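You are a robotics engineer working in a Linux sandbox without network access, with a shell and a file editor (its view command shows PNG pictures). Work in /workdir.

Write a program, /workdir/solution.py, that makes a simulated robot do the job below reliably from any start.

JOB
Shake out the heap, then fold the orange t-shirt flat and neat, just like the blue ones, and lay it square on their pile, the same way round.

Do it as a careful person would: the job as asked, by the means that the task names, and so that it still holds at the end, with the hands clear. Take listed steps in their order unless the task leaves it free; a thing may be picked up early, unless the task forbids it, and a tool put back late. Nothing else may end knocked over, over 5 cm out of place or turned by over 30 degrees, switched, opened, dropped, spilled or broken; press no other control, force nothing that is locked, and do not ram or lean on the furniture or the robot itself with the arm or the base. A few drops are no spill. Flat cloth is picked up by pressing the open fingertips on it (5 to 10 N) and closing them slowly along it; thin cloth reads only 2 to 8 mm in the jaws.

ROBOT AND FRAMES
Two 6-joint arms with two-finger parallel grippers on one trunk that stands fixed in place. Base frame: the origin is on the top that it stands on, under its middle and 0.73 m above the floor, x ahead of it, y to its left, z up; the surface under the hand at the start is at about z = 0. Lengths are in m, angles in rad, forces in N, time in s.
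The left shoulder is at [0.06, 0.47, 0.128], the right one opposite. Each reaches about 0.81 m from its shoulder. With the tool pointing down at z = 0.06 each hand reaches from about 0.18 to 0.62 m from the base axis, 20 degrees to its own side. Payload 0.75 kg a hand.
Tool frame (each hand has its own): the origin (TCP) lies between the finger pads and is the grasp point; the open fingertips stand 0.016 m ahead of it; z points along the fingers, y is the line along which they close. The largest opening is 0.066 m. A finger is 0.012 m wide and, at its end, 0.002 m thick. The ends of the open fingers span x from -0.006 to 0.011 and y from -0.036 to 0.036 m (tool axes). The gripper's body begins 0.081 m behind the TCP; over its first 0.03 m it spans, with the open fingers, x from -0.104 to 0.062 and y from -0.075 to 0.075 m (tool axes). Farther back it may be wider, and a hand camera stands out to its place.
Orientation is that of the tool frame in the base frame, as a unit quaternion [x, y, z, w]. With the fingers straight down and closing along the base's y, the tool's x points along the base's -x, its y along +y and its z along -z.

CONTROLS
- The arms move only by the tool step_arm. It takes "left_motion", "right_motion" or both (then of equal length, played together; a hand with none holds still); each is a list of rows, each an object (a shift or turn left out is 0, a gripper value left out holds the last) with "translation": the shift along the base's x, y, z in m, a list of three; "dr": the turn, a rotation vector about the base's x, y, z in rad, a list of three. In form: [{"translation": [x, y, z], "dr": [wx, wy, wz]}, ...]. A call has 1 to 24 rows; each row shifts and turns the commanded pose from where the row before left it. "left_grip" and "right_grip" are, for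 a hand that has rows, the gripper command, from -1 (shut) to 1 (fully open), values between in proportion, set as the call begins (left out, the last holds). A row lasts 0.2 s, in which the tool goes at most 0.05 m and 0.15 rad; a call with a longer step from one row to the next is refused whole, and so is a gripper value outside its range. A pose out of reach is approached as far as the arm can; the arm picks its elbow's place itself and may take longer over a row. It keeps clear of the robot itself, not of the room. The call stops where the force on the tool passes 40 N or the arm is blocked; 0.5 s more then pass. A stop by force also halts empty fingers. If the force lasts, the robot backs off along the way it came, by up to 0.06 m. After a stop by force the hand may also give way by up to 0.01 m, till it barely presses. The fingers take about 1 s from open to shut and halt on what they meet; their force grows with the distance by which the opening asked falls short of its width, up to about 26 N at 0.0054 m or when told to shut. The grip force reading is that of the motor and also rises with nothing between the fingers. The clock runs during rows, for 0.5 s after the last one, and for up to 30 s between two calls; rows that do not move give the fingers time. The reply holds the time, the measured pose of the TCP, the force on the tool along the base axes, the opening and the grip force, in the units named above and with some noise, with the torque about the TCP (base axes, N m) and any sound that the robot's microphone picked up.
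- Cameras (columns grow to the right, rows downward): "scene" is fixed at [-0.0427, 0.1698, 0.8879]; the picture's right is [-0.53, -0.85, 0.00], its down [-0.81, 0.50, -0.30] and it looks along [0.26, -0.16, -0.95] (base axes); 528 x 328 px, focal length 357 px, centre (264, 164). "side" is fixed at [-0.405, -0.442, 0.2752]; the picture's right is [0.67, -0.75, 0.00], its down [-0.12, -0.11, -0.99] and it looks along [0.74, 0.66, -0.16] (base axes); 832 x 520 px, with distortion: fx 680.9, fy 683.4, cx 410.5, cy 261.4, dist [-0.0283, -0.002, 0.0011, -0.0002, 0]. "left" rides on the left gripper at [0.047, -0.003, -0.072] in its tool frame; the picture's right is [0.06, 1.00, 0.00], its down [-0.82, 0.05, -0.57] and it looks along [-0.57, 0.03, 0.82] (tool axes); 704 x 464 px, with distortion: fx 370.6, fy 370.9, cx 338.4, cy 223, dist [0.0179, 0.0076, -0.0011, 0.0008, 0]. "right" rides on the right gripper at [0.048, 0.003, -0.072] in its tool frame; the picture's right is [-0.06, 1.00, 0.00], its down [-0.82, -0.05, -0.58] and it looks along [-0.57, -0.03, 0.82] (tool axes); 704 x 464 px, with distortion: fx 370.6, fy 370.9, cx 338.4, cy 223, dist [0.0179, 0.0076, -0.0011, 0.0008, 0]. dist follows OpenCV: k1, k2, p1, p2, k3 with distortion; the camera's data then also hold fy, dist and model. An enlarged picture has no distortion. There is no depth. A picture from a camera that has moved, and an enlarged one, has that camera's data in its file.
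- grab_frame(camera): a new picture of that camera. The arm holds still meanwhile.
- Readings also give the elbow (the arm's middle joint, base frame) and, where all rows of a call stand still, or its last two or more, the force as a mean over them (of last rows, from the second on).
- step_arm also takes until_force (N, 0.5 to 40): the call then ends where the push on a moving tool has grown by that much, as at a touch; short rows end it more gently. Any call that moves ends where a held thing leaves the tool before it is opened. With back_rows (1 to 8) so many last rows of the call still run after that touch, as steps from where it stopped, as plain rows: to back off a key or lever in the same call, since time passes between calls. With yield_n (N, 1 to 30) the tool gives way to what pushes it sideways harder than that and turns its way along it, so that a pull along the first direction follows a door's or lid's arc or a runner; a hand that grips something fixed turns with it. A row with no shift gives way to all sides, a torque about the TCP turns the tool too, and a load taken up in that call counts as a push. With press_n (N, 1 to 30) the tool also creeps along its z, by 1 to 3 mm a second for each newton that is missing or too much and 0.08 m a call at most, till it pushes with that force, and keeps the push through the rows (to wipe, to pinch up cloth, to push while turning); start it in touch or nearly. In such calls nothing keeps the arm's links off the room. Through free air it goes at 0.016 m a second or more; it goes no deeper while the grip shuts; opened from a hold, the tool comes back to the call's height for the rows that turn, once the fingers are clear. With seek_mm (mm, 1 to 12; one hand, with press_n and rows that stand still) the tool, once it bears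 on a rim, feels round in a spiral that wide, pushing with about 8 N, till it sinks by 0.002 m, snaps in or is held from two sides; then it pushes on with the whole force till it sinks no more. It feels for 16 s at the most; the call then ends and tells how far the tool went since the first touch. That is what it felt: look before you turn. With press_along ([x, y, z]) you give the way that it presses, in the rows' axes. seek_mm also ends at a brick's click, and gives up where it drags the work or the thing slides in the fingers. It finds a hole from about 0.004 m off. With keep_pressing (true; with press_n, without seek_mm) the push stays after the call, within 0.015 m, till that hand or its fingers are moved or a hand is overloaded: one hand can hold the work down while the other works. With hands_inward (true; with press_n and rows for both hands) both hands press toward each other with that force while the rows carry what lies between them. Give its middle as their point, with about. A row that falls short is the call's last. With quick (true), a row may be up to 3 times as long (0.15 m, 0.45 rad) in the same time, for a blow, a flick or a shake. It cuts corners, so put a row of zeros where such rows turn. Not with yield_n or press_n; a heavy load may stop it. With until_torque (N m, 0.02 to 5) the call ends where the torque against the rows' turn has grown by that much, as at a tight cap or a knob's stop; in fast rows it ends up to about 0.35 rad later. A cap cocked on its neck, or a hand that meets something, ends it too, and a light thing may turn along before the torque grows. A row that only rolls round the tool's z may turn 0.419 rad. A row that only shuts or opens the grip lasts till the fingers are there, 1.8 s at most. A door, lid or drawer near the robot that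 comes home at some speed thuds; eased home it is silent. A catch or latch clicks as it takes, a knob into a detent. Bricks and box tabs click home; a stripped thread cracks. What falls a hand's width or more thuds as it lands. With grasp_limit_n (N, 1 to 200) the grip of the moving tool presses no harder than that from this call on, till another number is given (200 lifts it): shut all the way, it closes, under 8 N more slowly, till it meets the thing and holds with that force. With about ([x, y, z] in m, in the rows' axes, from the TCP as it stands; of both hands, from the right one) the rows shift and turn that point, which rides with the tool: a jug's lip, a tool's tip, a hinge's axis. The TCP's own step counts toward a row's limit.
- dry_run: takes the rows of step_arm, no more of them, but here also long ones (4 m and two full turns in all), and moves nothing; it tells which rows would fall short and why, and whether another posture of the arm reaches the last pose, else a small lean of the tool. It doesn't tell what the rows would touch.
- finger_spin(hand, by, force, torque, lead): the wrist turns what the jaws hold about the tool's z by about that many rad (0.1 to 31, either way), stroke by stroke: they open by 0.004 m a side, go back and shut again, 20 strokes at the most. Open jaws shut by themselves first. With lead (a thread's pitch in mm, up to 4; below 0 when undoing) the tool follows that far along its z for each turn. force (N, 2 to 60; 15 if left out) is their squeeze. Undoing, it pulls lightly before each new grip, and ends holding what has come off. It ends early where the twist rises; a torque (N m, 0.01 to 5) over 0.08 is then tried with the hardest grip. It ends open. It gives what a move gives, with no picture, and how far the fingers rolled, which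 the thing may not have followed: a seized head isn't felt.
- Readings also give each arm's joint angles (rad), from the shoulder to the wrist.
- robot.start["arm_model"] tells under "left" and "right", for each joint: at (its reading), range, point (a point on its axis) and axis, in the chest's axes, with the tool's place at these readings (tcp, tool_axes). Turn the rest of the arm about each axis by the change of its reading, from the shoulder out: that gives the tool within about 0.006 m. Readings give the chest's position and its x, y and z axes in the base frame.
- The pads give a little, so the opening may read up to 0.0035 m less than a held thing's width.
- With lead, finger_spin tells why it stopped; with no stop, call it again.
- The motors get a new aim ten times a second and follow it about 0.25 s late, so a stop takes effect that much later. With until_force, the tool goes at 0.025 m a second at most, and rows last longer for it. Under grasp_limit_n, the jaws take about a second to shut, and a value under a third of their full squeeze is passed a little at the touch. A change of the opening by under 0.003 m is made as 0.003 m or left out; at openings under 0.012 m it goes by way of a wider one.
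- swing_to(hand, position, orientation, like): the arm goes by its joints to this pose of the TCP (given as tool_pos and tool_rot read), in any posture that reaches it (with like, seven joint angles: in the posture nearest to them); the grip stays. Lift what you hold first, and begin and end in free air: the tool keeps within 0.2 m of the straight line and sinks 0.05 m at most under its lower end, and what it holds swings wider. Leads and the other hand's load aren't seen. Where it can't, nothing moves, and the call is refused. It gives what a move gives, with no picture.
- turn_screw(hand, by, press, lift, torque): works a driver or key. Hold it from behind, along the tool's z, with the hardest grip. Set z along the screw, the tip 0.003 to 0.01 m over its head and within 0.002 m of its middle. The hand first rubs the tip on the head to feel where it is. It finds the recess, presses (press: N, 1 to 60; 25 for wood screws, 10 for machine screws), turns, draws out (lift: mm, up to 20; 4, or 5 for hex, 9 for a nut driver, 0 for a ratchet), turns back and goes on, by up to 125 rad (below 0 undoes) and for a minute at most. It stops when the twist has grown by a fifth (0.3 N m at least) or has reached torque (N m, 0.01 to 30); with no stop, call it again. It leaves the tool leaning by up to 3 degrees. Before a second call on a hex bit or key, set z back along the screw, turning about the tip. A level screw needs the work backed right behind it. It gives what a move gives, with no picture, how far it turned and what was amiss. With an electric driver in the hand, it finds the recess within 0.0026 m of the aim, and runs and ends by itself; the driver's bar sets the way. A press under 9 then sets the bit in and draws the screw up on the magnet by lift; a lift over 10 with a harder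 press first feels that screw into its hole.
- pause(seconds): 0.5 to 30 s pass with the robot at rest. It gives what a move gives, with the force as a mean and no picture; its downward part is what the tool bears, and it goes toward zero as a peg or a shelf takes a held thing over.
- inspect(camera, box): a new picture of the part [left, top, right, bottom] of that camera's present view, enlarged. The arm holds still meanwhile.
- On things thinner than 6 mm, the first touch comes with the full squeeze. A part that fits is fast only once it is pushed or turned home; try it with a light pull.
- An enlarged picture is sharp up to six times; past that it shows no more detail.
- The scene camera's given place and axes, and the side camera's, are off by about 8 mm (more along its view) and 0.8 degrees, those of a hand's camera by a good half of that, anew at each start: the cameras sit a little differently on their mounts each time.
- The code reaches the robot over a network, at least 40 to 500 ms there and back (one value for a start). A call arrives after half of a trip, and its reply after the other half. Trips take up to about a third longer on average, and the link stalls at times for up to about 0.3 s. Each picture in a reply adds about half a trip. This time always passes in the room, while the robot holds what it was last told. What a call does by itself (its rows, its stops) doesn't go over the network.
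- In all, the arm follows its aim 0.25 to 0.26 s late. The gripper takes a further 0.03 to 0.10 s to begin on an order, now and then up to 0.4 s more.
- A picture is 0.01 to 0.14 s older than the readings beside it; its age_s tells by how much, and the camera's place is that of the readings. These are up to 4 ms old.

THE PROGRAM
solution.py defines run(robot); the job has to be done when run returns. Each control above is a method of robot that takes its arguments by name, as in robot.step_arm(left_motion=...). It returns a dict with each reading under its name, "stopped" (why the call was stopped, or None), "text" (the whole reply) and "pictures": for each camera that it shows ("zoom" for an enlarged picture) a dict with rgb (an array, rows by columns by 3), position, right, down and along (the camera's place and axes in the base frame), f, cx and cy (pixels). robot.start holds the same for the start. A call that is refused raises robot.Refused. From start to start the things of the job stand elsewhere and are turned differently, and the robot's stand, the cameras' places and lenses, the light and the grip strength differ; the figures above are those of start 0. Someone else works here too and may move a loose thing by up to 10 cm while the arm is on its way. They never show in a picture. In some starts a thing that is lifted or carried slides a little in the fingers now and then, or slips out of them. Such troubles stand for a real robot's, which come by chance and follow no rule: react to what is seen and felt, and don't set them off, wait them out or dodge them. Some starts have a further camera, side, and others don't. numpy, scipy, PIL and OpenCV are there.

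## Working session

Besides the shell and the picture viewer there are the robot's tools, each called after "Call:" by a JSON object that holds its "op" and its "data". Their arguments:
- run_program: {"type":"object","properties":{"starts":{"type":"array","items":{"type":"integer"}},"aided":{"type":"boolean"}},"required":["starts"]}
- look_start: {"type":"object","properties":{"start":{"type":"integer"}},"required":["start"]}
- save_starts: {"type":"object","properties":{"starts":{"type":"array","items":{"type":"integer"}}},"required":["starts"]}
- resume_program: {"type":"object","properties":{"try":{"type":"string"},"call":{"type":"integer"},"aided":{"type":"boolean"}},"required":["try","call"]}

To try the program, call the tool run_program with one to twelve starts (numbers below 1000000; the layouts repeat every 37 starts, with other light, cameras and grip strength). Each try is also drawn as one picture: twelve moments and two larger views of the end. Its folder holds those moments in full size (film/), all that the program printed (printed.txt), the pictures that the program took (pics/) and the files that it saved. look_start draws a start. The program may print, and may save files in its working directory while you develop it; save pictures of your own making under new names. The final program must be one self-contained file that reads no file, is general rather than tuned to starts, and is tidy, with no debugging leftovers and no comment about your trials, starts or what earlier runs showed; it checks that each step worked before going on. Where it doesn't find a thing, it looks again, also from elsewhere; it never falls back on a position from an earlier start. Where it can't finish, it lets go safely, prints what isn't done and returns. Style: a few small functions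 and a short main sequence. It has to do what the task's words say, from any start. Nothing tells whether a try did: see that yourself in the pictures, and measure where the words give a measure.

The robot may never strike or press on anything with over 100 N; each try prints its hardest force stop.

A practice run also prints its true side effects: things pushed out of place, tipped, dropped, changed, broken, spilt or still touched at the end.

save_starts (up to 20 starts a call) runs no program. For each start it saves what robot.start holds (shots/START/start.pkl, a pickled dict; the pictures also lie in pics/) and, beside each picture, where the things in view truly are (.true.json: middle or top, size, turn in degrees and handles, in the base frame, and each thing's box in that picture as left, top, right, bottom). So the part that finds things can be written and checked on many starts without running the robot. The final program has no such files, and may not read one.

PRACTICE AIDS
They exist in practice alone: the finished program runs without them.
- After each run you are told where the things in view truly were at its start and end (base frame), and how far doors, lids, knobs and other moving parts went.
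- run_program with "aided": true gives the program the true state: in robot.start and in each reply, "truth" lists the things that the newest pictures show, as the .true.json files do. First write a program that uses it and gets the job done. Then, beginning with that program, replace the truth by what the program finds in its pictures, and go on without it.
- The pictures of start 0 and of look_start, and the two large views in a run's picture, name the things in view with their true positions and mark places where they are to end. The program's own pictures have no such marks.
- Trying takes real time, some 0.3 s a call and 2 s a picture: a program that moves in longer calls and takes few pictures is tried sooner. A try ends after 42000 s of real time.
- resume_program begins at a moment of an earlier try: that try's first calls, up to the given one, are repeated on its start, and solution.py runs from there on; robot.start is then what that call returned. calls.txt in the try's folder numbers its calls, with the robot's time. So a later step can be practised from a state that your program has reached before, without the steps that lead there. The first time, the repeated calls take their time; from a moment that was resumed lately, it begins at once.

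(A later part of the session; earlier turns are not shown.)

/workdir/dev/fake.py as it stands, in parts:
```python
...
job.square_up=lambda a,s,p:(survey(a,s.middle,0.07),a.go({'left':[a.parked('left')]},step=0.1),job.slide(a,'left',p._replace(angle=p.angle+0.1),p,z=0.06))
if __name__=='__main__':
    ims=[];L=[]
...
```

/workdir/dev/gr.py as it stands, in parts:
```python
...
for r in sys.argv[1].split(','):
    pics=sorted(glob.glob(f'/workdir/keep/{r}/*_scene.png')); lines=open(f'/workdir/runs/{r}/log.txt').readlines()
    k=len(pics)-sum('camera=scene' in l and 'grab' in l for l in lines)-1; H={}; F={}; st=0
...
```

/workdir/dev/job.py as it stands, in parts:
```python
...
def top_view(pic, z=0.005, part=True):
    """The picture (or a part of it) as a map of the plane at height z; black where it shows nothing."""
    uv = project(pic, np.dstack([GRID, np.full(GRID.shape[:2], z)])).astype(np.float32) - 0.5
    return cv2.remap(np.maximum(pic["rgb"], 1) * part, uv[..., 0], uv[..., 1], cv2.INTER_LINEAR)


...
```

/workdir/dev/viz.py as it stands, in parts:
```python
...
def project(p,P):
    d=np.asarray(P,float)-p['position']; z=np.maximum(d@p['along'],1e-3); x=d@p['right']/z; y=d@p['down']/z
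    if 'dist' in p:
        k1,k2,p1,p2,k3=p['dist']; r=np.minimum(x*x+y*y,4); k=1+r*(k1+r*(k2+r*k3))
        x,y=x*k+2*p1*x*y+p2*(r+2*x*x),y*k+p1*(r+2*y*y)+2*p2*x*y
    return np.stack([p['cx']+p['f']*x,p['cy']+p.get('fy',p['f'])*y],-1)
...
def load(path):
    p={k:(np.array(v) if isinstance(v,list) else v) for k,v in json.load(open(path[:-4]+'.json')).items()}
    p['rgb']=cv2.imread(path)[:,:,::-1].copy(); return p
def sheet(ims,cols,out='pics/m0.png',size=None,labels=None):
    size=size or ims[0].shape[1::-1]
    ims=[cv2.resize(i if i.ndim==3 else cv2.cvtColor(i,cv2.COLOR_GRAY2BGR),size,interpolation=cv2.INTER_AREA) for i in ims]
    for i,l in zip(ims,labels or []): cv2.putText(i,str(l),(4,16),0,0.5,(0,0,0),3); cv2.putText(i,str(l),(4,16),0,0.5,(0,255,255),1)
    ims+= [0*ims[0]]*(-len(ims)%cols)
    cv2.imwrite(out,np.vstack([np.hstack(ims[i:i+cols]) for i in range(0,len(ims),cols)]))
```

```bash
cd /workdir; dev/keep 044; for d in runs/044*; do echo "== $d"; grep -E '^(hold|laid|fit.*far|SETB|strip|packet|finger|span 0.1|result|EXC|ACC|WRONG|pile|collar)' $d/log.txt | sed -E 's/^(laid|fit) \[[^]]*\]/\1/; s/np.float32//g' | cut -c1-110; grep step_arm $d/log.txt | tail -1 | grep -o 'w=[0-9]* t=[0-9]*'; done
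```

```text
1023M	keep
== runs/044_start100
hold False 0.399
hold True 0.348
laid 1.34 s 0.15 flaw 2.93 astray 0.03 print False apart 0.348
hold True 0.348
laid 1.21 s 0.25 flaw 2.42 astray 0.023 print False apart 0.348
hold False 0.349
SETBACK stopped in row 4 (left hand): the held thing left the tool; the commanded pose is now the measured one
EXC ~~~~~~~~~~~~~~~~~~^^^^^^^^^^^^^
w=2864 t=200
== runs/044_start104
hold False 0.395
hold False 0.388
hold True 0.336
laid 0.41 s 0.15 flaw 0.82 astray 0.068 print False apart 0.348
fit 0.43 area 0.135 flaw 0.85 far 0.24
strip [0.2   0.134] -0.07 [0.218 0.483] fill 0.9
collar [(0.66), (1.92), (0.52), (0.58)]
pile [0.491 0.184] 31.6 seen [0.484 0.182] 0.55
packet [ 0.221 -0.119] -1.252 [0.216 0.258] fill 0.89
packet [ 0.221 -0.118] -1.252 [0.217 0.257] fill 0.89
packet [ 0.228 -0.122] -1.142 [0.221 0.253] fill 0.89
SETBACK the folded shirt could not be picked up
EXC ~~~~~~~~~~~~~~~~~~^^^^^^^^^^^^^
w=3795 t=364
== runs/044_start107
hold True 0.341
laid 0.72 s 0.15 flaw 1.44 astray 0.025 print False apart 0.345
hold True 0.345
laid 0.57 s 0.25 flaw 1.14 astray 0.025 print False apart 0.346
hold False 0.393
hold True 0.357
laid 1.09 s 0.15 flaw 2.18 astray 0.02 print False apart 0.344
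hold False 0.366
hold True 0.311
laid 1.86 s 0.15 flaw 3.72 astray 0.099 print False apart 0.33
EXC ~~~~~~~~~~~~~~~~~~^^^^^^^^^^^^^
w=2902 t=197
== runs/044_start110
hold True 0.326
laid 0.36 s 0.15 flaw 0.71 astray 0.064 print False apart 0.344
fit 0.44 area 0.138 flaw 0.88 far 0.16
strip [ 0.167 -0.118] -0.03 [0.255 0.484] fill 0.77
SETBACK the sides are not folded in neatly
hold False 0.368
hold False 0.401
hold True 0.36
laid 0.59 s 0.15 flaw 1.18 astray 0.007 print False apart 0.349
EXC ~~~~~~~~~~~~~~~~~~^^^^^^^^^^^^^
w=2979 t=217
== runs/044_start74
hold False 0.374
hold True 0.306
laid 0.43 s 0.15 flaw 0.86 astray 0.033 print False apart 0.332
fit 0.28 area 0.132 flaw 0.57 far 0.48
strip [ 0.183 -0.113] 0.06 [0.204 0.485] fill 0.89
collar [(0.58), (0.74), (1.89), (0.53)]
pile [0.489 0.157] 60.9 seen [0.486 0.155] 0.981
packet [ 0.18  -0.186] 1.74 [0.208 0.252] fill 0.9
packet [ 0.178 -0.188] 1.73 [0.206 0.256] fill 0.89
finger left [ 0.076 -0.04 ] [ 0.081 -0.049] 0.134 drop 0.174 0.194
finger right [-0.072 -0.038] [-0.064 -0.049] 0.109 drop 0.148 0.194
span 0.14 0.169 -0.07
result [-0.015  0.001] 0.01 [0.199 0.229] out 0.009 fill 1.0 blue 0.0018 True
result [-0.016  0.001] 0.01 [0.199 0.229] out 0.009 fill 1.0 blue 0.002 True
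result [-0.016  0.001] 0.01 [0.198 0.229] out 0.009 fill 1.0 blue 0.0018 True
ACCEPTED
w=4195 t=354
== runs/044_start79
hold False 0.34
hold True 0.336
laid 0.92 s 0.15 flaw 1.83 astray 0.061 print False apart 0.345
hold False 0.358
SETBACK the cloth slipped from the fingers
EXC ~~~~~~~~~~~~~~~~~~^^^^^^^^^^^^^
w=3438 t=217
== runs/044_start83
hold False 0.392
hold True 0.359
laid 0.96 s 0.15 flaw 1.93 astray 0.063 print False apart 0.344
hold True 0.344
laid 1.01 s 0.25 flaw 2.02 astray 0.062 print False apart 0.344
hold False 0.377
EXC ~~~~~~~~~~~~~~~~~~^^^^^^^^^^^^^
w=2933 t=197
== runs/044_start84
hold False 0.381
hold False 0.344
hold False 0.341
hold True 0.314
laid 0.35 s 0.15 flaw 1.01 astray 0.015 print False apart 0.337
fit 0.26 area 0.138 flaw 0.93 far 0.1
SETBACK stopped in row 4 (right hand): the held thing left the tool; the commanded pose is now the measured on
EXC ~~~~~~~~~~~~~~~~~~^^^^^^^^^^^^^
w=2897 t=227
== runs/044_start87
hold False 0.315
hold False 0.389
hold True 0.354
laid 0.96 s 0.15 flaw 1.93 astray 0.041 print False apart 0.354
hold False 0.378
hold True 0.341
laid 1.32 s 0.15 flaw 2.64 astray 0.083 print False apart 0.357
hold False 0.359
EXC ~~~~~~~~~~~~~~~~~~^^^^^^^^^^^^^
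w=3504 t=276
== runs/044_start89
hold False 0.379
hold True 0.329
laid 0.08 s 0.15 flaw 0.17 astray 0.01 print False apart 0.341
fit 0.11 area 0.141 flaw 0.23 far 0.12
strip [ 0.219 -0.113] 0.05 [0.205 0.491] fill 0.9
collar [(0.61), (0.69), (1.78), (0.55)]
pile [0.564 0.244] 53.8 seen [0.585 0.258] 0.951
packet [ 0.247 -0.061] 1.69 [0.211 0.257] fill 0.89
packet [ 0.248 -0.061] 1.7 [0.212 0.259] fill 0.89
finger left [ 0.092 -0.073] [ 0.093 -0.039] 0.106 drop 0.178 0.191
finger right [-0.073 -0.054] [-0.069 -0.04 ] 0.1 drop 0.154 0.191
span 0.154 0.17 -0.11
result [0.026 0.016] -0.04 [0.214 0.232] out 0.013 fill 1.0 blue 0.004 True
result [0.02 0.01] 0.01 [0.211 0.235] out 0.011 fill 1.0 blue 0.0022 True
result [0.017 0.008] 0.02 [0.211 0.235] out 0.01 fill 1.0 blue 0.0008 True
ACCEPTED
SETBACK trying the redo
hold True 0.346
laid 0.92 s 0.15 flaw 4.8 astray 0.306 print True apart 0.343
hold True 0.355
laid 0.21 s 0.15 flaw 0.64 astray 0.019 print False apart 0.343
EXC    self.now = self.robot.step_arm(**{h + "_motion": r for h, r in rows.items()}, **grips, **options)
== runs/044_start93
hold True 0.35
laid 0.53 s 0.15 flaw 1.05 astray 0.072 print True apart 0.347
hold True 0.357
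laid 0.68 s 0.15 flaw 1.36 astray 0.015 print False apart 0.347
hold True 0.347
laid 0.13 s 0.25 flaw 0.26 astray 0.02 print False apart 0.346
fit 0.26 area 0.127 flaw 1.53 far 0.23
hold False 0.378
hold True 0.325
laid 1.18 s 0.15 flaw 2.37 astray 0.022 print False apart 0.344
hold True 0.344
laid 1.03 s 0.25 flaw 2.06 astray 0.032 print False apart 0.346
EXC ~~~~~~~~~~~~~~~~~~^^^^^^^^^^^^^
w=2811 t=194
== runs/044_start95
hold False 0.36
hold True 0.349
laid 0.42 s 0.15 flaw 1.07 astray 0.06 print False apart 0.345
fit 0.56 area 0.133 flaw 1.16 far 0.22
strip [ 0.205 -0.137] 0.02 [0.214 0.487] fill 0.86
collar [(0.65), (1.9), (0.54), (0.56)]
pile [0.559 0.249] 28.8 seen [0.552 0.218] 0.51
packet [ 0.252 -0.045] 1.7 [0.218 0.256] fill 0.88
packet [ 0.257 -0.042] 1.66 [0.227 0.256] fill 0.86
finger left [ 0.085 -0.044] [ 0.091 -0.053] 0.124 drop 0.168 0.194
finger right [-0.085 -0.039] [-0.079 -0.044] 0.112 drop 0.151 0.194
span 0.156 0.166 -0.02
result [-0.012  0.013] -0.08 [0.212 0.233] out 0.013 fill 1.0 blue 0.0004 True
result [-0.011  0.013] -0.09 [0.214 0.232] out 0.013 fill 1.01 blue 0.0003 True
result [-0.011  0.012] -0.08 [0.214 0.232] out 0.013 fill 1.01 blue 0.0003 True
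ACCEPTED
w=4206 t=370
```

```bash
cd /workdir; cat dev/fits.py; python3 dev/judge.py '044*'; timeout 100 python3 dev/fits.py '044_start100,044_start107,044_start110,044_start79,044_start83' 240 8
```

```text
"""fits.py RUNGLOB [width [cols [kinds]]]: each look with its logged fit drawn in, a start to a row"""
import sys,re; sys.path.insert(0,'/workdir/dev')
import viz,glob,json
from job import *
W=int(sys.argv[2]) if len(sys.argv)>2 else 260; cols=int(sys.argv[3]) if len(sys.argv)>3 else 6; kinds=tuple((sys.argv[4] if len(sys.argv)>4 else 'fit,laid').split(','))
ims=[];L=[]
for r in sum([sorted(glob.glob('/workdir/runs/'+g)) for g in sys.argv[1].split(',')],[]):
    pics=[p for p in sorted(glob.glob(r.replace('runs','keep')+'/*_scene.png') or glob.glob(r+'/pics/*_scene.png'))]; lines=open(r+'/log.txt').readlines()
    k=len(pics)-sum('camera=scene' in l and 'grab' in l for l in lines)-1
    for l in lines:
        if 'grab_frame camera=scene' in l: k+=1; n=l.split()[0]
        if l.startswith(kinds) and not re.search(r'/[12] flaw|/0.0[24]/',l):
            o=top_view(viz.load(pics[k]))[:,:,::-1].copy(); m=re.match(r'(fit|laid) (\[.*?\])',l)
            if m:
                for q in cells(placed(np.array(json.loads(m[2])),along(OUTLINE,0.02))): cv2.circle(o,(int(q[1]),int(q[0])),1,(0,255,0),-1)
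            ims.append(o[170:470,130:470]); L.append(f"{r.split('start')[1]}#{n} {l.split()[0]} "+(' '.join(l.split(']')[1].split()[:3 if ' s ' in l else 1]) if m else ''))

viz.sheet(ims,cols,'/workdir/pics/m0.png',size=(W,W*300//340),labels=L)
044_start74    near -11.1 far   7.3 collar  -9.7 fold  10.5 turn  -1.8 size 18.4 x 20.2 neck ( 2.8,-11.5) top 0.098 | blue moved (0.0,0.1) 0
044_start95    near -11.2 far   8.6 collar  -9.1 fold  11.5 turn  -5.4 size 19.8 x 20.5 neck ( 4.5, -9.7) top 0.098 | blue moved (0.0,0.0) 0
```

View /workdir/pics/m0.png

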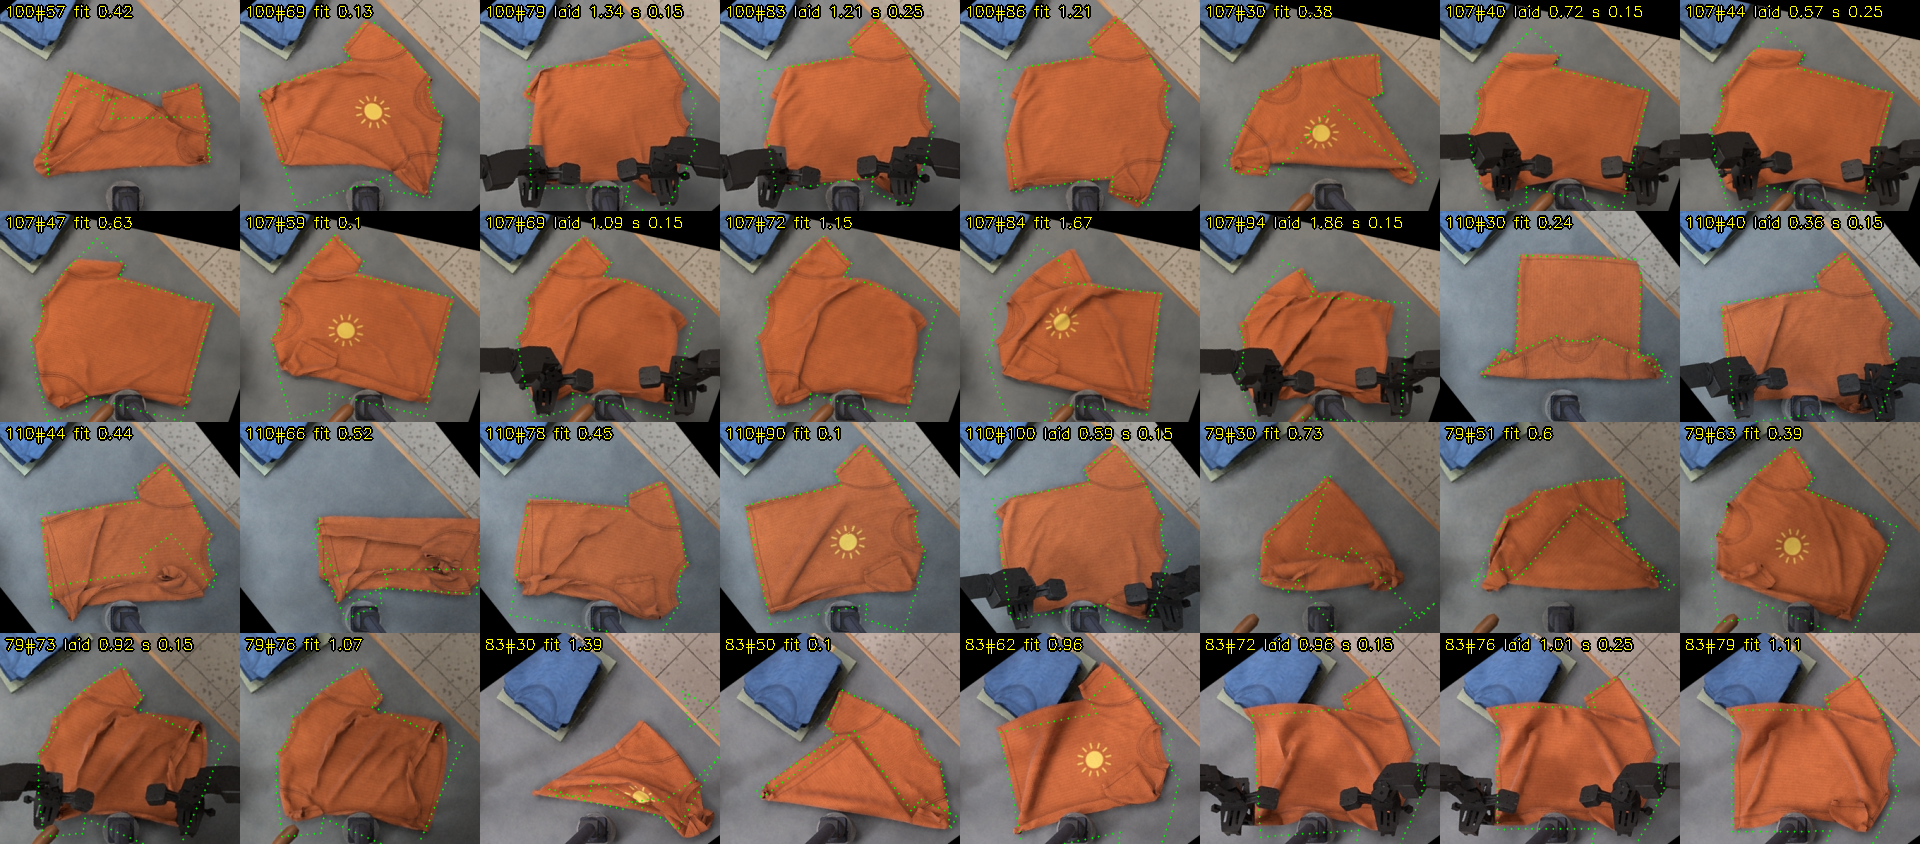

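```bash
cd /workdir; timeout 100 python3 dev/fits.py '044_start104,044_start74,044_start84,044_start87,044_start89,044_start93,044_start95' 240 8
```

```text
(no output)
```

View /workdir/pics/m0.png

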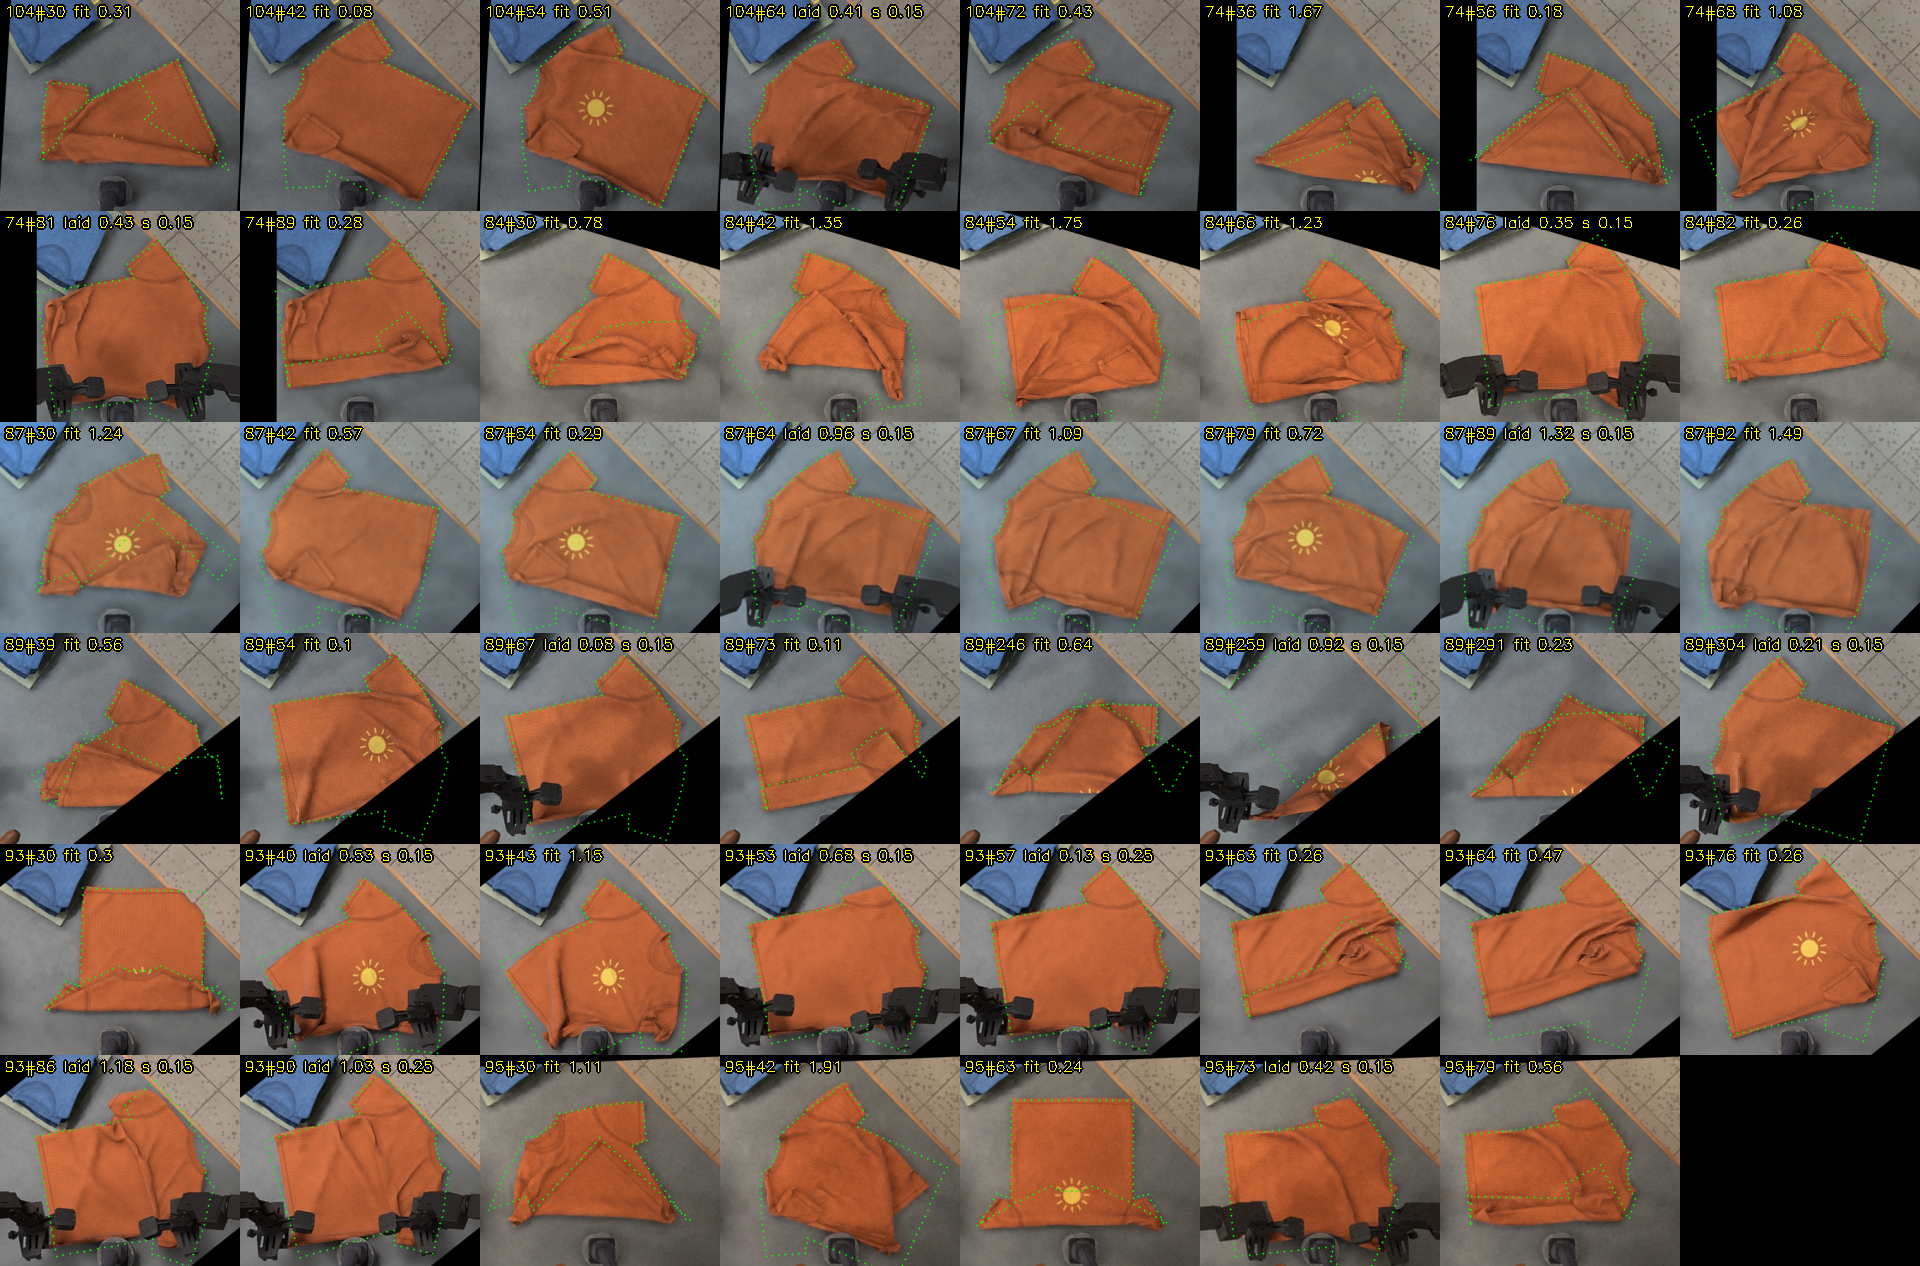

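```bash
cd /workdir; for s in 104 89; do echo == $s; awk '/^packet/{p=1} p' runs/044_start$s/log.txt | grep -v -E 'TRUTH|BLUE|^side' | sed -E 's/ q=[-0-9.]+ n=[-0-9]+//g; s/step_arm //; s/_grip//g' | cut -c1-210 | head -42; done; ls keep/044_start{104,89,74,95} | grep -c side
```

```text
== 104
packet [ 0.221 -0.119] -1.252 [0.216 0.258] fill 0.89
133 left=17 right=17 left=0.36 right=0.36 quick=True w=3134 t=263.8 L[0.2415, 0.0623, 0.0833] F[1.8, -0.1, 3.8] g=0.0451 R[0.3136, -0.2993, 0.0886] F[2.5, -1.6, 4.0] g=0.0452
134 left=1 right=1 w=3135 t=264.9 L[0.2264, 0.0269, 0.0593] F[-4.5, 7.2, 3.4] g=0.0451 R[0.3069, -0.2599, 0.0689] F[2.1, 0.5, 4.0] g=0.0452
135 left=7 right=7 press_n=6 w=3137 t=267.2 L[0.2274, 0.0239, 0.0323] F[-4.2, 9.6, 7.5] g=0.0444 R[0.3061, -0.2575, 0.0217] F[0.8, -1.6, 6.5] g=0.0451
136 left=17 right=17 press_n=3 w=3155 t=271.4 L[0.2467, -0.0291, 0.0315] F[-5.7, 12.2, 5.5] g=0.0449 R[0.2917, -0.2062, 0.0216] F[2.6, -7.7, 7.7] g=0.0449
137 left=8 right=8 w=3181 t=273.9 L[0.2303, -0.0313, 0.0793] F[6.1, -10.1, -5.5] g=0.0451 R[0.2756, -0.2204, 0.0936] F[2.1, 1.1, 4.9] g=0.0452
138 grab_frame camera=side w=3187
139 grab_frame camera=scene w=3194
140 left=5 right=5 left=-1.0 right=-1.0 w=3197 t=277.3 L[0.2299, -0.0308, 0.0805] F[3.5, -6.8, -6.7] g=0.0 R[0.2756, -0.2204, 0.0935] F[0.4, 0.7, 3.0] g=0.0
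141 left=3 right=3 w=3203 t=278.8 L[0.2277, -0.028, 0.0347] F[1.6, 0.4, -0.9] g=0.0 R[0.2704, -0.2193, 0.0466] F[-1.1, -1.4, -7.8] g=0.0
142 left=2 w=3219 t=280.0 L[0.2281, -0.0277, 0.037] F[2.1, -1.1, -1.5] g=0.0
143 left=6 left=0.09 w=3250 t=282.1 L[0.2455, 0.0189, 0.0684] F[6.1, -8.2, -5.7] g=0.036
144 left=17 left=0.09 quick=True w=3254 t=286.3 L[0.2731, 0.4136, 0.2045] F[8.0, -3.6, 2.7] g=0.036
145 right=2 w=3256 t=287.6 R[0.2706, -0.2191, 0.0459] F[-0.5, -0.4, -6.8] g=0.0
146 right=6 right=0.09 w=3257 t=289.6 R[0.2823, -0.2705, 0.0695] F[-1.0, 0.3, -7.7] g=0.036
147 right=9 right=0.09 quick=True w=3260 t=292.3 R[0.2752, -0.4554, 0.1946] F[1.2, -1.3, -5.7] g=0.036
148 grab_frame camera=scene w=3261
packet [ 0.221 -0.118] -1.252 [0.217 0.257] fill 0.89
149 left=17 right=17 left=0.36 right=0.36 quick=True w=3265 t=297.3 L[0.2422, 0.0624, 0.0937] F[1.7, 0.2, 5.5] g=0.0451 R[0.3139, -0.2958, 0.0844] F[1.0, -1.6, 3.5] g=0.0451
150 left=1 right=1 w=3266 t=298.3 L[0.2269, 0.0268, 0.0683] F[-4.3, 7.8, 2.5] g=0.0451 R[0.3067, -0.2558, 0.0665] F[2.5, -0.2, 3.8] g=0.0451
151 left=7 right=7 press_n=6 w=3268 t=300.6 L[0.2271, 0.0241, 0.0323] F[-4.3, 9.8, 9.8] g=0.0444 R[0.3064, -0.2545, 0.0211] F[-1.6, -7.1, 15.4] g=0.0439
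152 left=17 right=17 press_n=3 w=3289 t=304.8 L[0.2474, -0.0294, 0.0316] F[-7.3, 13.5, 6.8] g=0.0449 R[0.2921, -0.2027, 0.0215] F[4.0, -7.3, 6.4] g=0.0447
153 left=5 right=5 left=-1.0 right=-1.0 w=3323 t=307.2 L[0.2464, -0.0307, 0.0289] F[-4.7, 5.9, 4.3] g=0.006 R[0.2891, -0.1997, 0.0214] F[4.2, 0.0, 4.7] g=0.0043
154 left=8 right=8 w=3374 t=309.8 L[0.2299, -0.0308, 0.0772] F[5.6, -10.2, -5.8] g=0.006 R[0.2765, -0.2161, 0.0937] F[2.2, 1.2, 3.9] g=0.0043
155 grab_frame camera=side w=3381
156 grab_frame camera=scene w=3392
157 left=5 right=5 left=-1.0 right=-1.0 w=3428 t=312.6 L[0.2297, -0.0307, 0.0783] F[5.1, -9.1, -5.2] g=0.006 R[0.2762, -0.216, 0.0942] F[0.0, 1.6, 4.1] g=0.0043
158 left=3 right=3 w=3452 t=314.2 L[0.2274, -0.028, 0.0351] F[-0.2, 0.4, -5.8] g=0.006 R[0.2703, -0.2156, 0.0462] F[0.5, -0.7, -6.8] g=0.0043
159 left=2 w=3470 t=315.5 L[0.2274, -0.028, 0.0353] F[1.2, -0.8, -6.4] g=0.006
160 left=6 left=0.09 w=3498 t=317.6 L[0.2465, 0.0177, 0.0682] F[5.8, -9.4, -5.7] g=0.036
161 left=17 left=0.09 quick=True w=3552 t=321.8 L[0.2711, 0.4122, 0.2057] F[8.1, -2.4, 2.2] g=0.036
162 right=2 w=3565 t=323.0 R[0.2706, -0.2156, 0.0456] F[0.0, -1.0, -7.2] g=0.0043
163 right=6 right=0.09 w=3588 t=325.0 R[0.2823, -0.2672, 0.0706] F[-0.6, 1.3, -7.7] g=0.0364
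164 right=9 right=0.09 quick=True w=3593 t=327.6 R[0.2749, -0.4515, 0.1936] F[1.0, -0.4, -5.6] g=0.0364
165 grab_frame camera=scene w=3594
packet [ 0.228 -0.122] -1.142 [0.221 0.253] fill 0.89
166 left=16 right=16 left=0.36 right=0.36 quick=True w=3597 t=332.3 L[0.2332, 0.0586, 0.098] F[1.4, 0.0, 4.0] g=0.0451 R[0.3407, -0.2924, 0.0878] F[2.5, -1.8, 2.8] g=0.0452
167 left=1 right=1 w=3598 t=333.3 L[0.2201, 0.027, 0.0684] F[-3.8, 7.8, 3.3] g=0.0451 R[0.3284, -0.2542, 0.0682] F[1.0, 1.1, 3.9] g=0.0452
168 left=7 right=7 press_n=6 w=3600 t=335.5 L[0.2225, 0.021, 0.0316] F[-1.1, 5.6, 11.4] g=0.0445 R[0.3282, -0.2529, 0.0212] F[-0.2, -3.3, 8.6] g=0.0449
169 left=17 right=17 press_n=3 w=3616 t=339.8 L[0.2442, -0.0272, 0.0306] F[-5.8, 13.0, 8.5] g=0.0449 R[0.3098, -0.2043, 0.0211] F[5.8, -8.1, 7.3] g=0.0447
170 left=5 right=5 left=-1.0 right=-1.0 w=3638 t=342.3 L[0.2442, -0.0282, 0.029] F[-5.5, 8.3, 3.4] g=0.0068 R[0.3043, -0.2, 0.0202] F[0.2, -0.9, 2.1] g=0.0039
171 left=8 right=8 w=3662 t=344.7 L[0.2262, -0.0287, 0.0797] F[5.3, -8.1, -5.5] g=0.0068 R[0.2945, -0.2164, 0.0937] F[-0.1, 1.6, 3.2] g=0.0039
== 89
packet [ 0.247 -0.061] 1.69 [0.211 0.257] fill 0.89
134 left=16 right=16 left=0.36 right=0.36 quick=True w=2718 t=265.2 L[0.3213, 0.0865, 0.0868] F[1.6, -0.5, 3.5] g=0.0449 R[0.3244, -0.2314, 0.0852] F[2.1, -1.0, 4.8] g=0.0448
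135 left=1 right=1 w=2719 t=266.1 L[0.2989, 0.0533, 0.0663] F[-3.7, 2.8, 3.4] g=0.0449 R[0.3182, -0.1935, 0.0624] F[-7.5, -3.5, 3.1] g=0.0448
136 left=7 right=7 press_n=6 w=2742 t=268.3 L[0.2999, 0.0504, 0.0199] F[1.6, 3.0, 9.1] g=0.0444 R[0.3229, -0.1899, 0.0298] F[1.6, -3.4, 6.6] g=0.0431
137 left=17 right=17 press_n=3 w=2812 t=272.4 L[0.3081, -0.0035, 0.0206] F[-7.2, 11.2, 5.6] g=0.0447 R[0.3148, -0.1372, 0.0307] F[-6.6, -10.7, 9.0] g=0.0445
138 left=8 right=8 w=2849 t=274.8 L[0.2915, -0.0037, 0.0808] F[6.2, -6.5, -2.3] g=0.0449 R[0.3018, -0.1406, 0.0862] F[8.9, 5.8, -4.8] g=0.0448
139 grab_frame camera=side w=2853
140 grab_frame camera=scene w=2859
141 left=5 right=5 left=-1.0 right=-1.0 w=2883 t=277.8 L[0.2905, -0.0029, 0.0814] F[7.1, -6.7, -2.9] g=0.0 R[0.3013, -0.1409, 0.087] F[6.6, 4.1, -5.6] g=0.0
142 left=3 right=3 w=2889 t=279.1 L[0.288, -0.0001, 0.0318] F[0.6, 0.9, -0.2] g=0.0 R[0.2963, -0.1434, 0.0422] F[1.1, -1.1, -7.9] g=0.0
143 left=2 w=2904 t=280.3 L[0.289, -0.0008, 0.0376] F[2.2, -0.6, -7.2] g=0.0
144 left=6 left=0.09 w=2928 t=282.2 L[0.3175, 0.0409, 0.0679] F[9.3, -8.4, -5.5] g=0.036
145 left=17 left=0.09 quick=True w=2975 t=286.4 L[0.2879, 0.3944, 0.2064] F[7.9, -3.5, 1.3] g=0.036
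146 right=2 w=2988 t=287.5 R[0.2962, -0.1434, 0.0419] F[1.1, -2.1, -8.8] g=0.0
147 right=6 right=0.09 w=3015 t=289.5 R[0.3031, -0.1917, 0.0704] F[8.5, 6.0, -6.0] g=0.036
148 right=9 right=0.09 quick=True w=3018 t=292.0 R[0.2855, -0.4302, 0.193] F[1.1, 0.5, -7.6] g=0.036
149 grab_frame camera=scene w=3019
150 right=11 right=1.0 quick=True w=3022 t=295.3 R[0.3309, -0.3142, 0.5137] F[-5.6, -4.7, -15.1] g=0.0659
151 grab_frame camera=right w=3022
152 right=11 quick=True w=3025 t=298.6 R[0.2863, -0.4309, 0.2051] F[0.5, 0.7, 5.3] g=0.0659
turn right [ 0.03  -0.032 -0.005]
packet [ 0.248 -0.061] 1.7 [0.212 0.259] fill 0.89
153 left=16 right=16 left=0.36 right=0.36 quick=True w=3028 t=302.7 L[0.3182, 0.0862, 0.0942] F[1.7, 0.2, 4.1] g=0.0449 R[0.3229, -0.2364, 0.0899] F[2.5, -1.7, 3.8] g=0.0449
154 left=1 right=1 w=3029 t=303.6 L[0.2953, 0.0514, 0.0684] F[-5.1, 4.4, 2.7] g=0.0449 R[0.3172, -0.1974, 0.066] F[-7.8, -3.9, 2.6] g=0.0449
155 left=7 right=7 press_n=6 w=3031 t=305.8 L[0.2971, 0.048, 0.0204] F[1.6, 0.6, 5.1] g=0.0449 R[0.322, -0.1944, 0.0298] F[-0.3, -7.2, 12.3] g=0.0435
156 left=17 right=17 press_n=3 w=3066 t=310.0 L[0.3052, -0.0056, 0.0205] F[-6.1, 10.3, 5.9] g=0.0447 R[0.3121, -0.1399, 0.0309] F[-7.5, -7.3, 4.5] g=0.0449
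157 left=5 right=5 left=-1.0 right=-1.0 w=3113 t=312.8 L[0.302, -0.008, 0.0176] F[-1.6, 3.4, 3.2] g=0.0099 R[0.3115, -0.139, 0.03] F[-6.9, -4.8, 3.2] g=0.0078
158 left=8 right=8 w=3153 t=315.2 L[0.2876, -0.0074, 0.0815] F[3.8, -5.9, -3.3] g=0.0097 R[0.2976, -0.1429, 0.0874] F[7.9, 5.9, -6.7] g=0.0078
159 grab_frame camera=side w=3157
160 grab_frame camera=scene w=3162
161 left=5 right=5 left=-1.0 right=-1.0 w=3192 t=317.6 L[0.2878, -0.0073, 0.0823] F[5.1, -7.0, -3.2] g=0.0097 R[0.2976, -0.143, 0.0876] F[7.6, 4.6, -7.1] g=0.0078
162 left=1 right=1 w=3211 t=318.6 L[0.2859, 0.0029, 0.0752] F[7.9, -8.7, -6.6] g=0.0097 R[0.2994, -0.1517, 0.0887] F[6.9, 5.5, -5.9] g=0.0078
163 left=20 press_n=5 w=3298 t=323.4 L[0.2809, 0.0238, 0.0776] F[7.2, -11.7, -7.5] g=0.0097
164 grab_frame camera=side w=3302
165 grab_frame camera=scene w=3307
166 left=3 right=3 w=3334 t=325.3 L[0.278, 0.0262, 0.0334] F[2.0, -6.2, -6.2] g=0.0097 R[0.2936, -0.1508, 0.0432] F[-0.1, 4.2, -5.2] g=0.0078
167 grab_frame camera=scene w=3338
finger left [ 0.092 -0.073] [ 0.093 -0.039] 0.106 drop 0.178 0.191
finger right [-0.073 -0.054] [-0.069 -0.04 ] 0.1 drop 0.154 0.191
span 0.154 0.17 -0.11
168 grab_frame camera=side w=3346
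169 grab_frame camera=scene w=3353
78
```

```bash
cd /workdir; cat > dev/at.py <<'E'
"""at.py cols W half RUN:call,call ... : crops round the true shirt of the pictures taken in these calls"""
import sys,json,re; sys.path.insert(0,'/workdir/dev')
from viz import *
def pictures(r):
    out={};n={};t=None;last=None
    for l in open(f'/workdir/runs/{r}/log.txt'):
        if 'TRUTH' in l:
            t=json.loads(l.split('TRUTH')[1])['centre']
            if last: out[last][1]=t
        m=re.match(r'(\d+) grab_frame camera=(\w+)',l)
        if m:
            n[m[2]]=n.get(m[2],0)+1; fs=sorted(glob.glob(f'/workdir/keep/{r}/*_{m[2]}.png')); last=int(m[1]); out[last]=[fs[min(n[m[2]],len(fs)-1)],t,m[2]]
    return out
if __name__=='__main__':
    cols,W,half=int(sys.argv[1]),int(sys.argv[2]),float(sys.argv[3]); ims=[];L=[]
    for a in sys.argv[4:]:
        r,calls=a.split(':'); r=r.replace('_','_start'); P=pictures(r)
        for i in map(int,calls.split(',')):
            f,c,_=P[i]; p=load(f); c=np.array(c); u,v=project(p,c); s=half*p['f']/np.linalg.norm(c-p['position']); k=W/2/s
            ims.append(cv2.warpAffine(p['rgb'][:,:,::-1].copy(),np.array([[k,0,W/2-k*u],[0,k,W*0.4-k*v]]),(W,int(W*.8)),flags=cv2.INTER_CUBIC)); L.append(f"{r.split('start')[1]}#{i}")
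    sheet(ims,cols,'/workdir/pics/m0.png',labels=L)
E
for s in 104 89 74 95; do echo == $s; awk '/^packet/{p=1} /SETB/{p=0} p' runs/044_start$s/log.txt | grep -E 'grab|^packet|^result|^span' | sed -E 's/ grab_frame camera=/:/; s/^(packet|result|span).*/\1/' | tr '\n' ' '; echo; done
```

```text
== 104
packet 138:side w=3187 139:scene w=3194 148:scene w=3261 packet 155:side w=3381 156:scene w=3392 165:scene w=3594 packet 172:side w=3666 173:scene w=3670 
== 89
packet 139:side w=2853 140:scene w=2859 149:scene w=3019 151:right w=3022 packet 159:side w=3157 160:scene w=3162 164:side w=3302 165:scene w=3307 167:scene w=3338 span 168:side w=3346 169:scene w=3353 171:side w=3434 172:scene w=3441 181:side w=3663 182:scene w=3667 188:side w=3782 189:scene w=3786 194:left w=3835 result 196:side w=3838 197:scene w=3839 204:left w=3905 result 206:side w=3908 207:scene w=3908 214:left w=3970 result 216:side w=3973 217:scene w=3974 
== 74
packet 146:side w=3344 147:scene w=3347 156:scene w=3514 packet 163:side w=3676 164:scene w=3678 168:side w=3759 169:scene w=3761 171:scene w=3779 span 172:side w=3783 173:scene w=3786 175:side w=3834 176:scene w=3837 181:side w=3944 182:scene w=3947 186:side w=4030 187:scene w=4032 192:left w=4072 result 194:side w=4075 195:scene w=4075 202:left w=4143 result 204:side w=4145 205:scene w=4146 212:left w=4193 result 214:side w=4196 215:scene w=4196 216:side w=4197 217:scene w=4198 
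== 95
packet 139:side w=3270 140:scene w=3274 149:scene w=3445 packet 156:side w=3576 157:scene w=3582 161:side w=3674 162:scene w=3678 164:scene w=3696 span 165:side w=3701 166:scene w=3705 168:side w=3752 169:scene w=3756 175:side w=3892 176:scene w=3897 184:side w=4039 185:scene w=4043 190:left w=4094 result 192:side w=4097 193:scene w=4098 200:left w=4150 result 202:side w=4153 203:scene w=4154 210:left w=4204 result 212:side w=4207 213:scene w=4207 214:side w=4208 215:scene w=4209 
```

```bash
cd /workdir; python3 dev/at.py 5 390 0.17 044_104:138,155,156,172,173 044_89:139,159,164,171,181 044_74:146,163,168,175,181 044_95:139,156,161,168,175; cp pics/m0.png pics/m1.png; python3 dev/at.py 4 470 0.19 044_89:194,214,196,216 044_74:192,212,194,214 044_95:190,210,192,212
```

```text
(no output)
```

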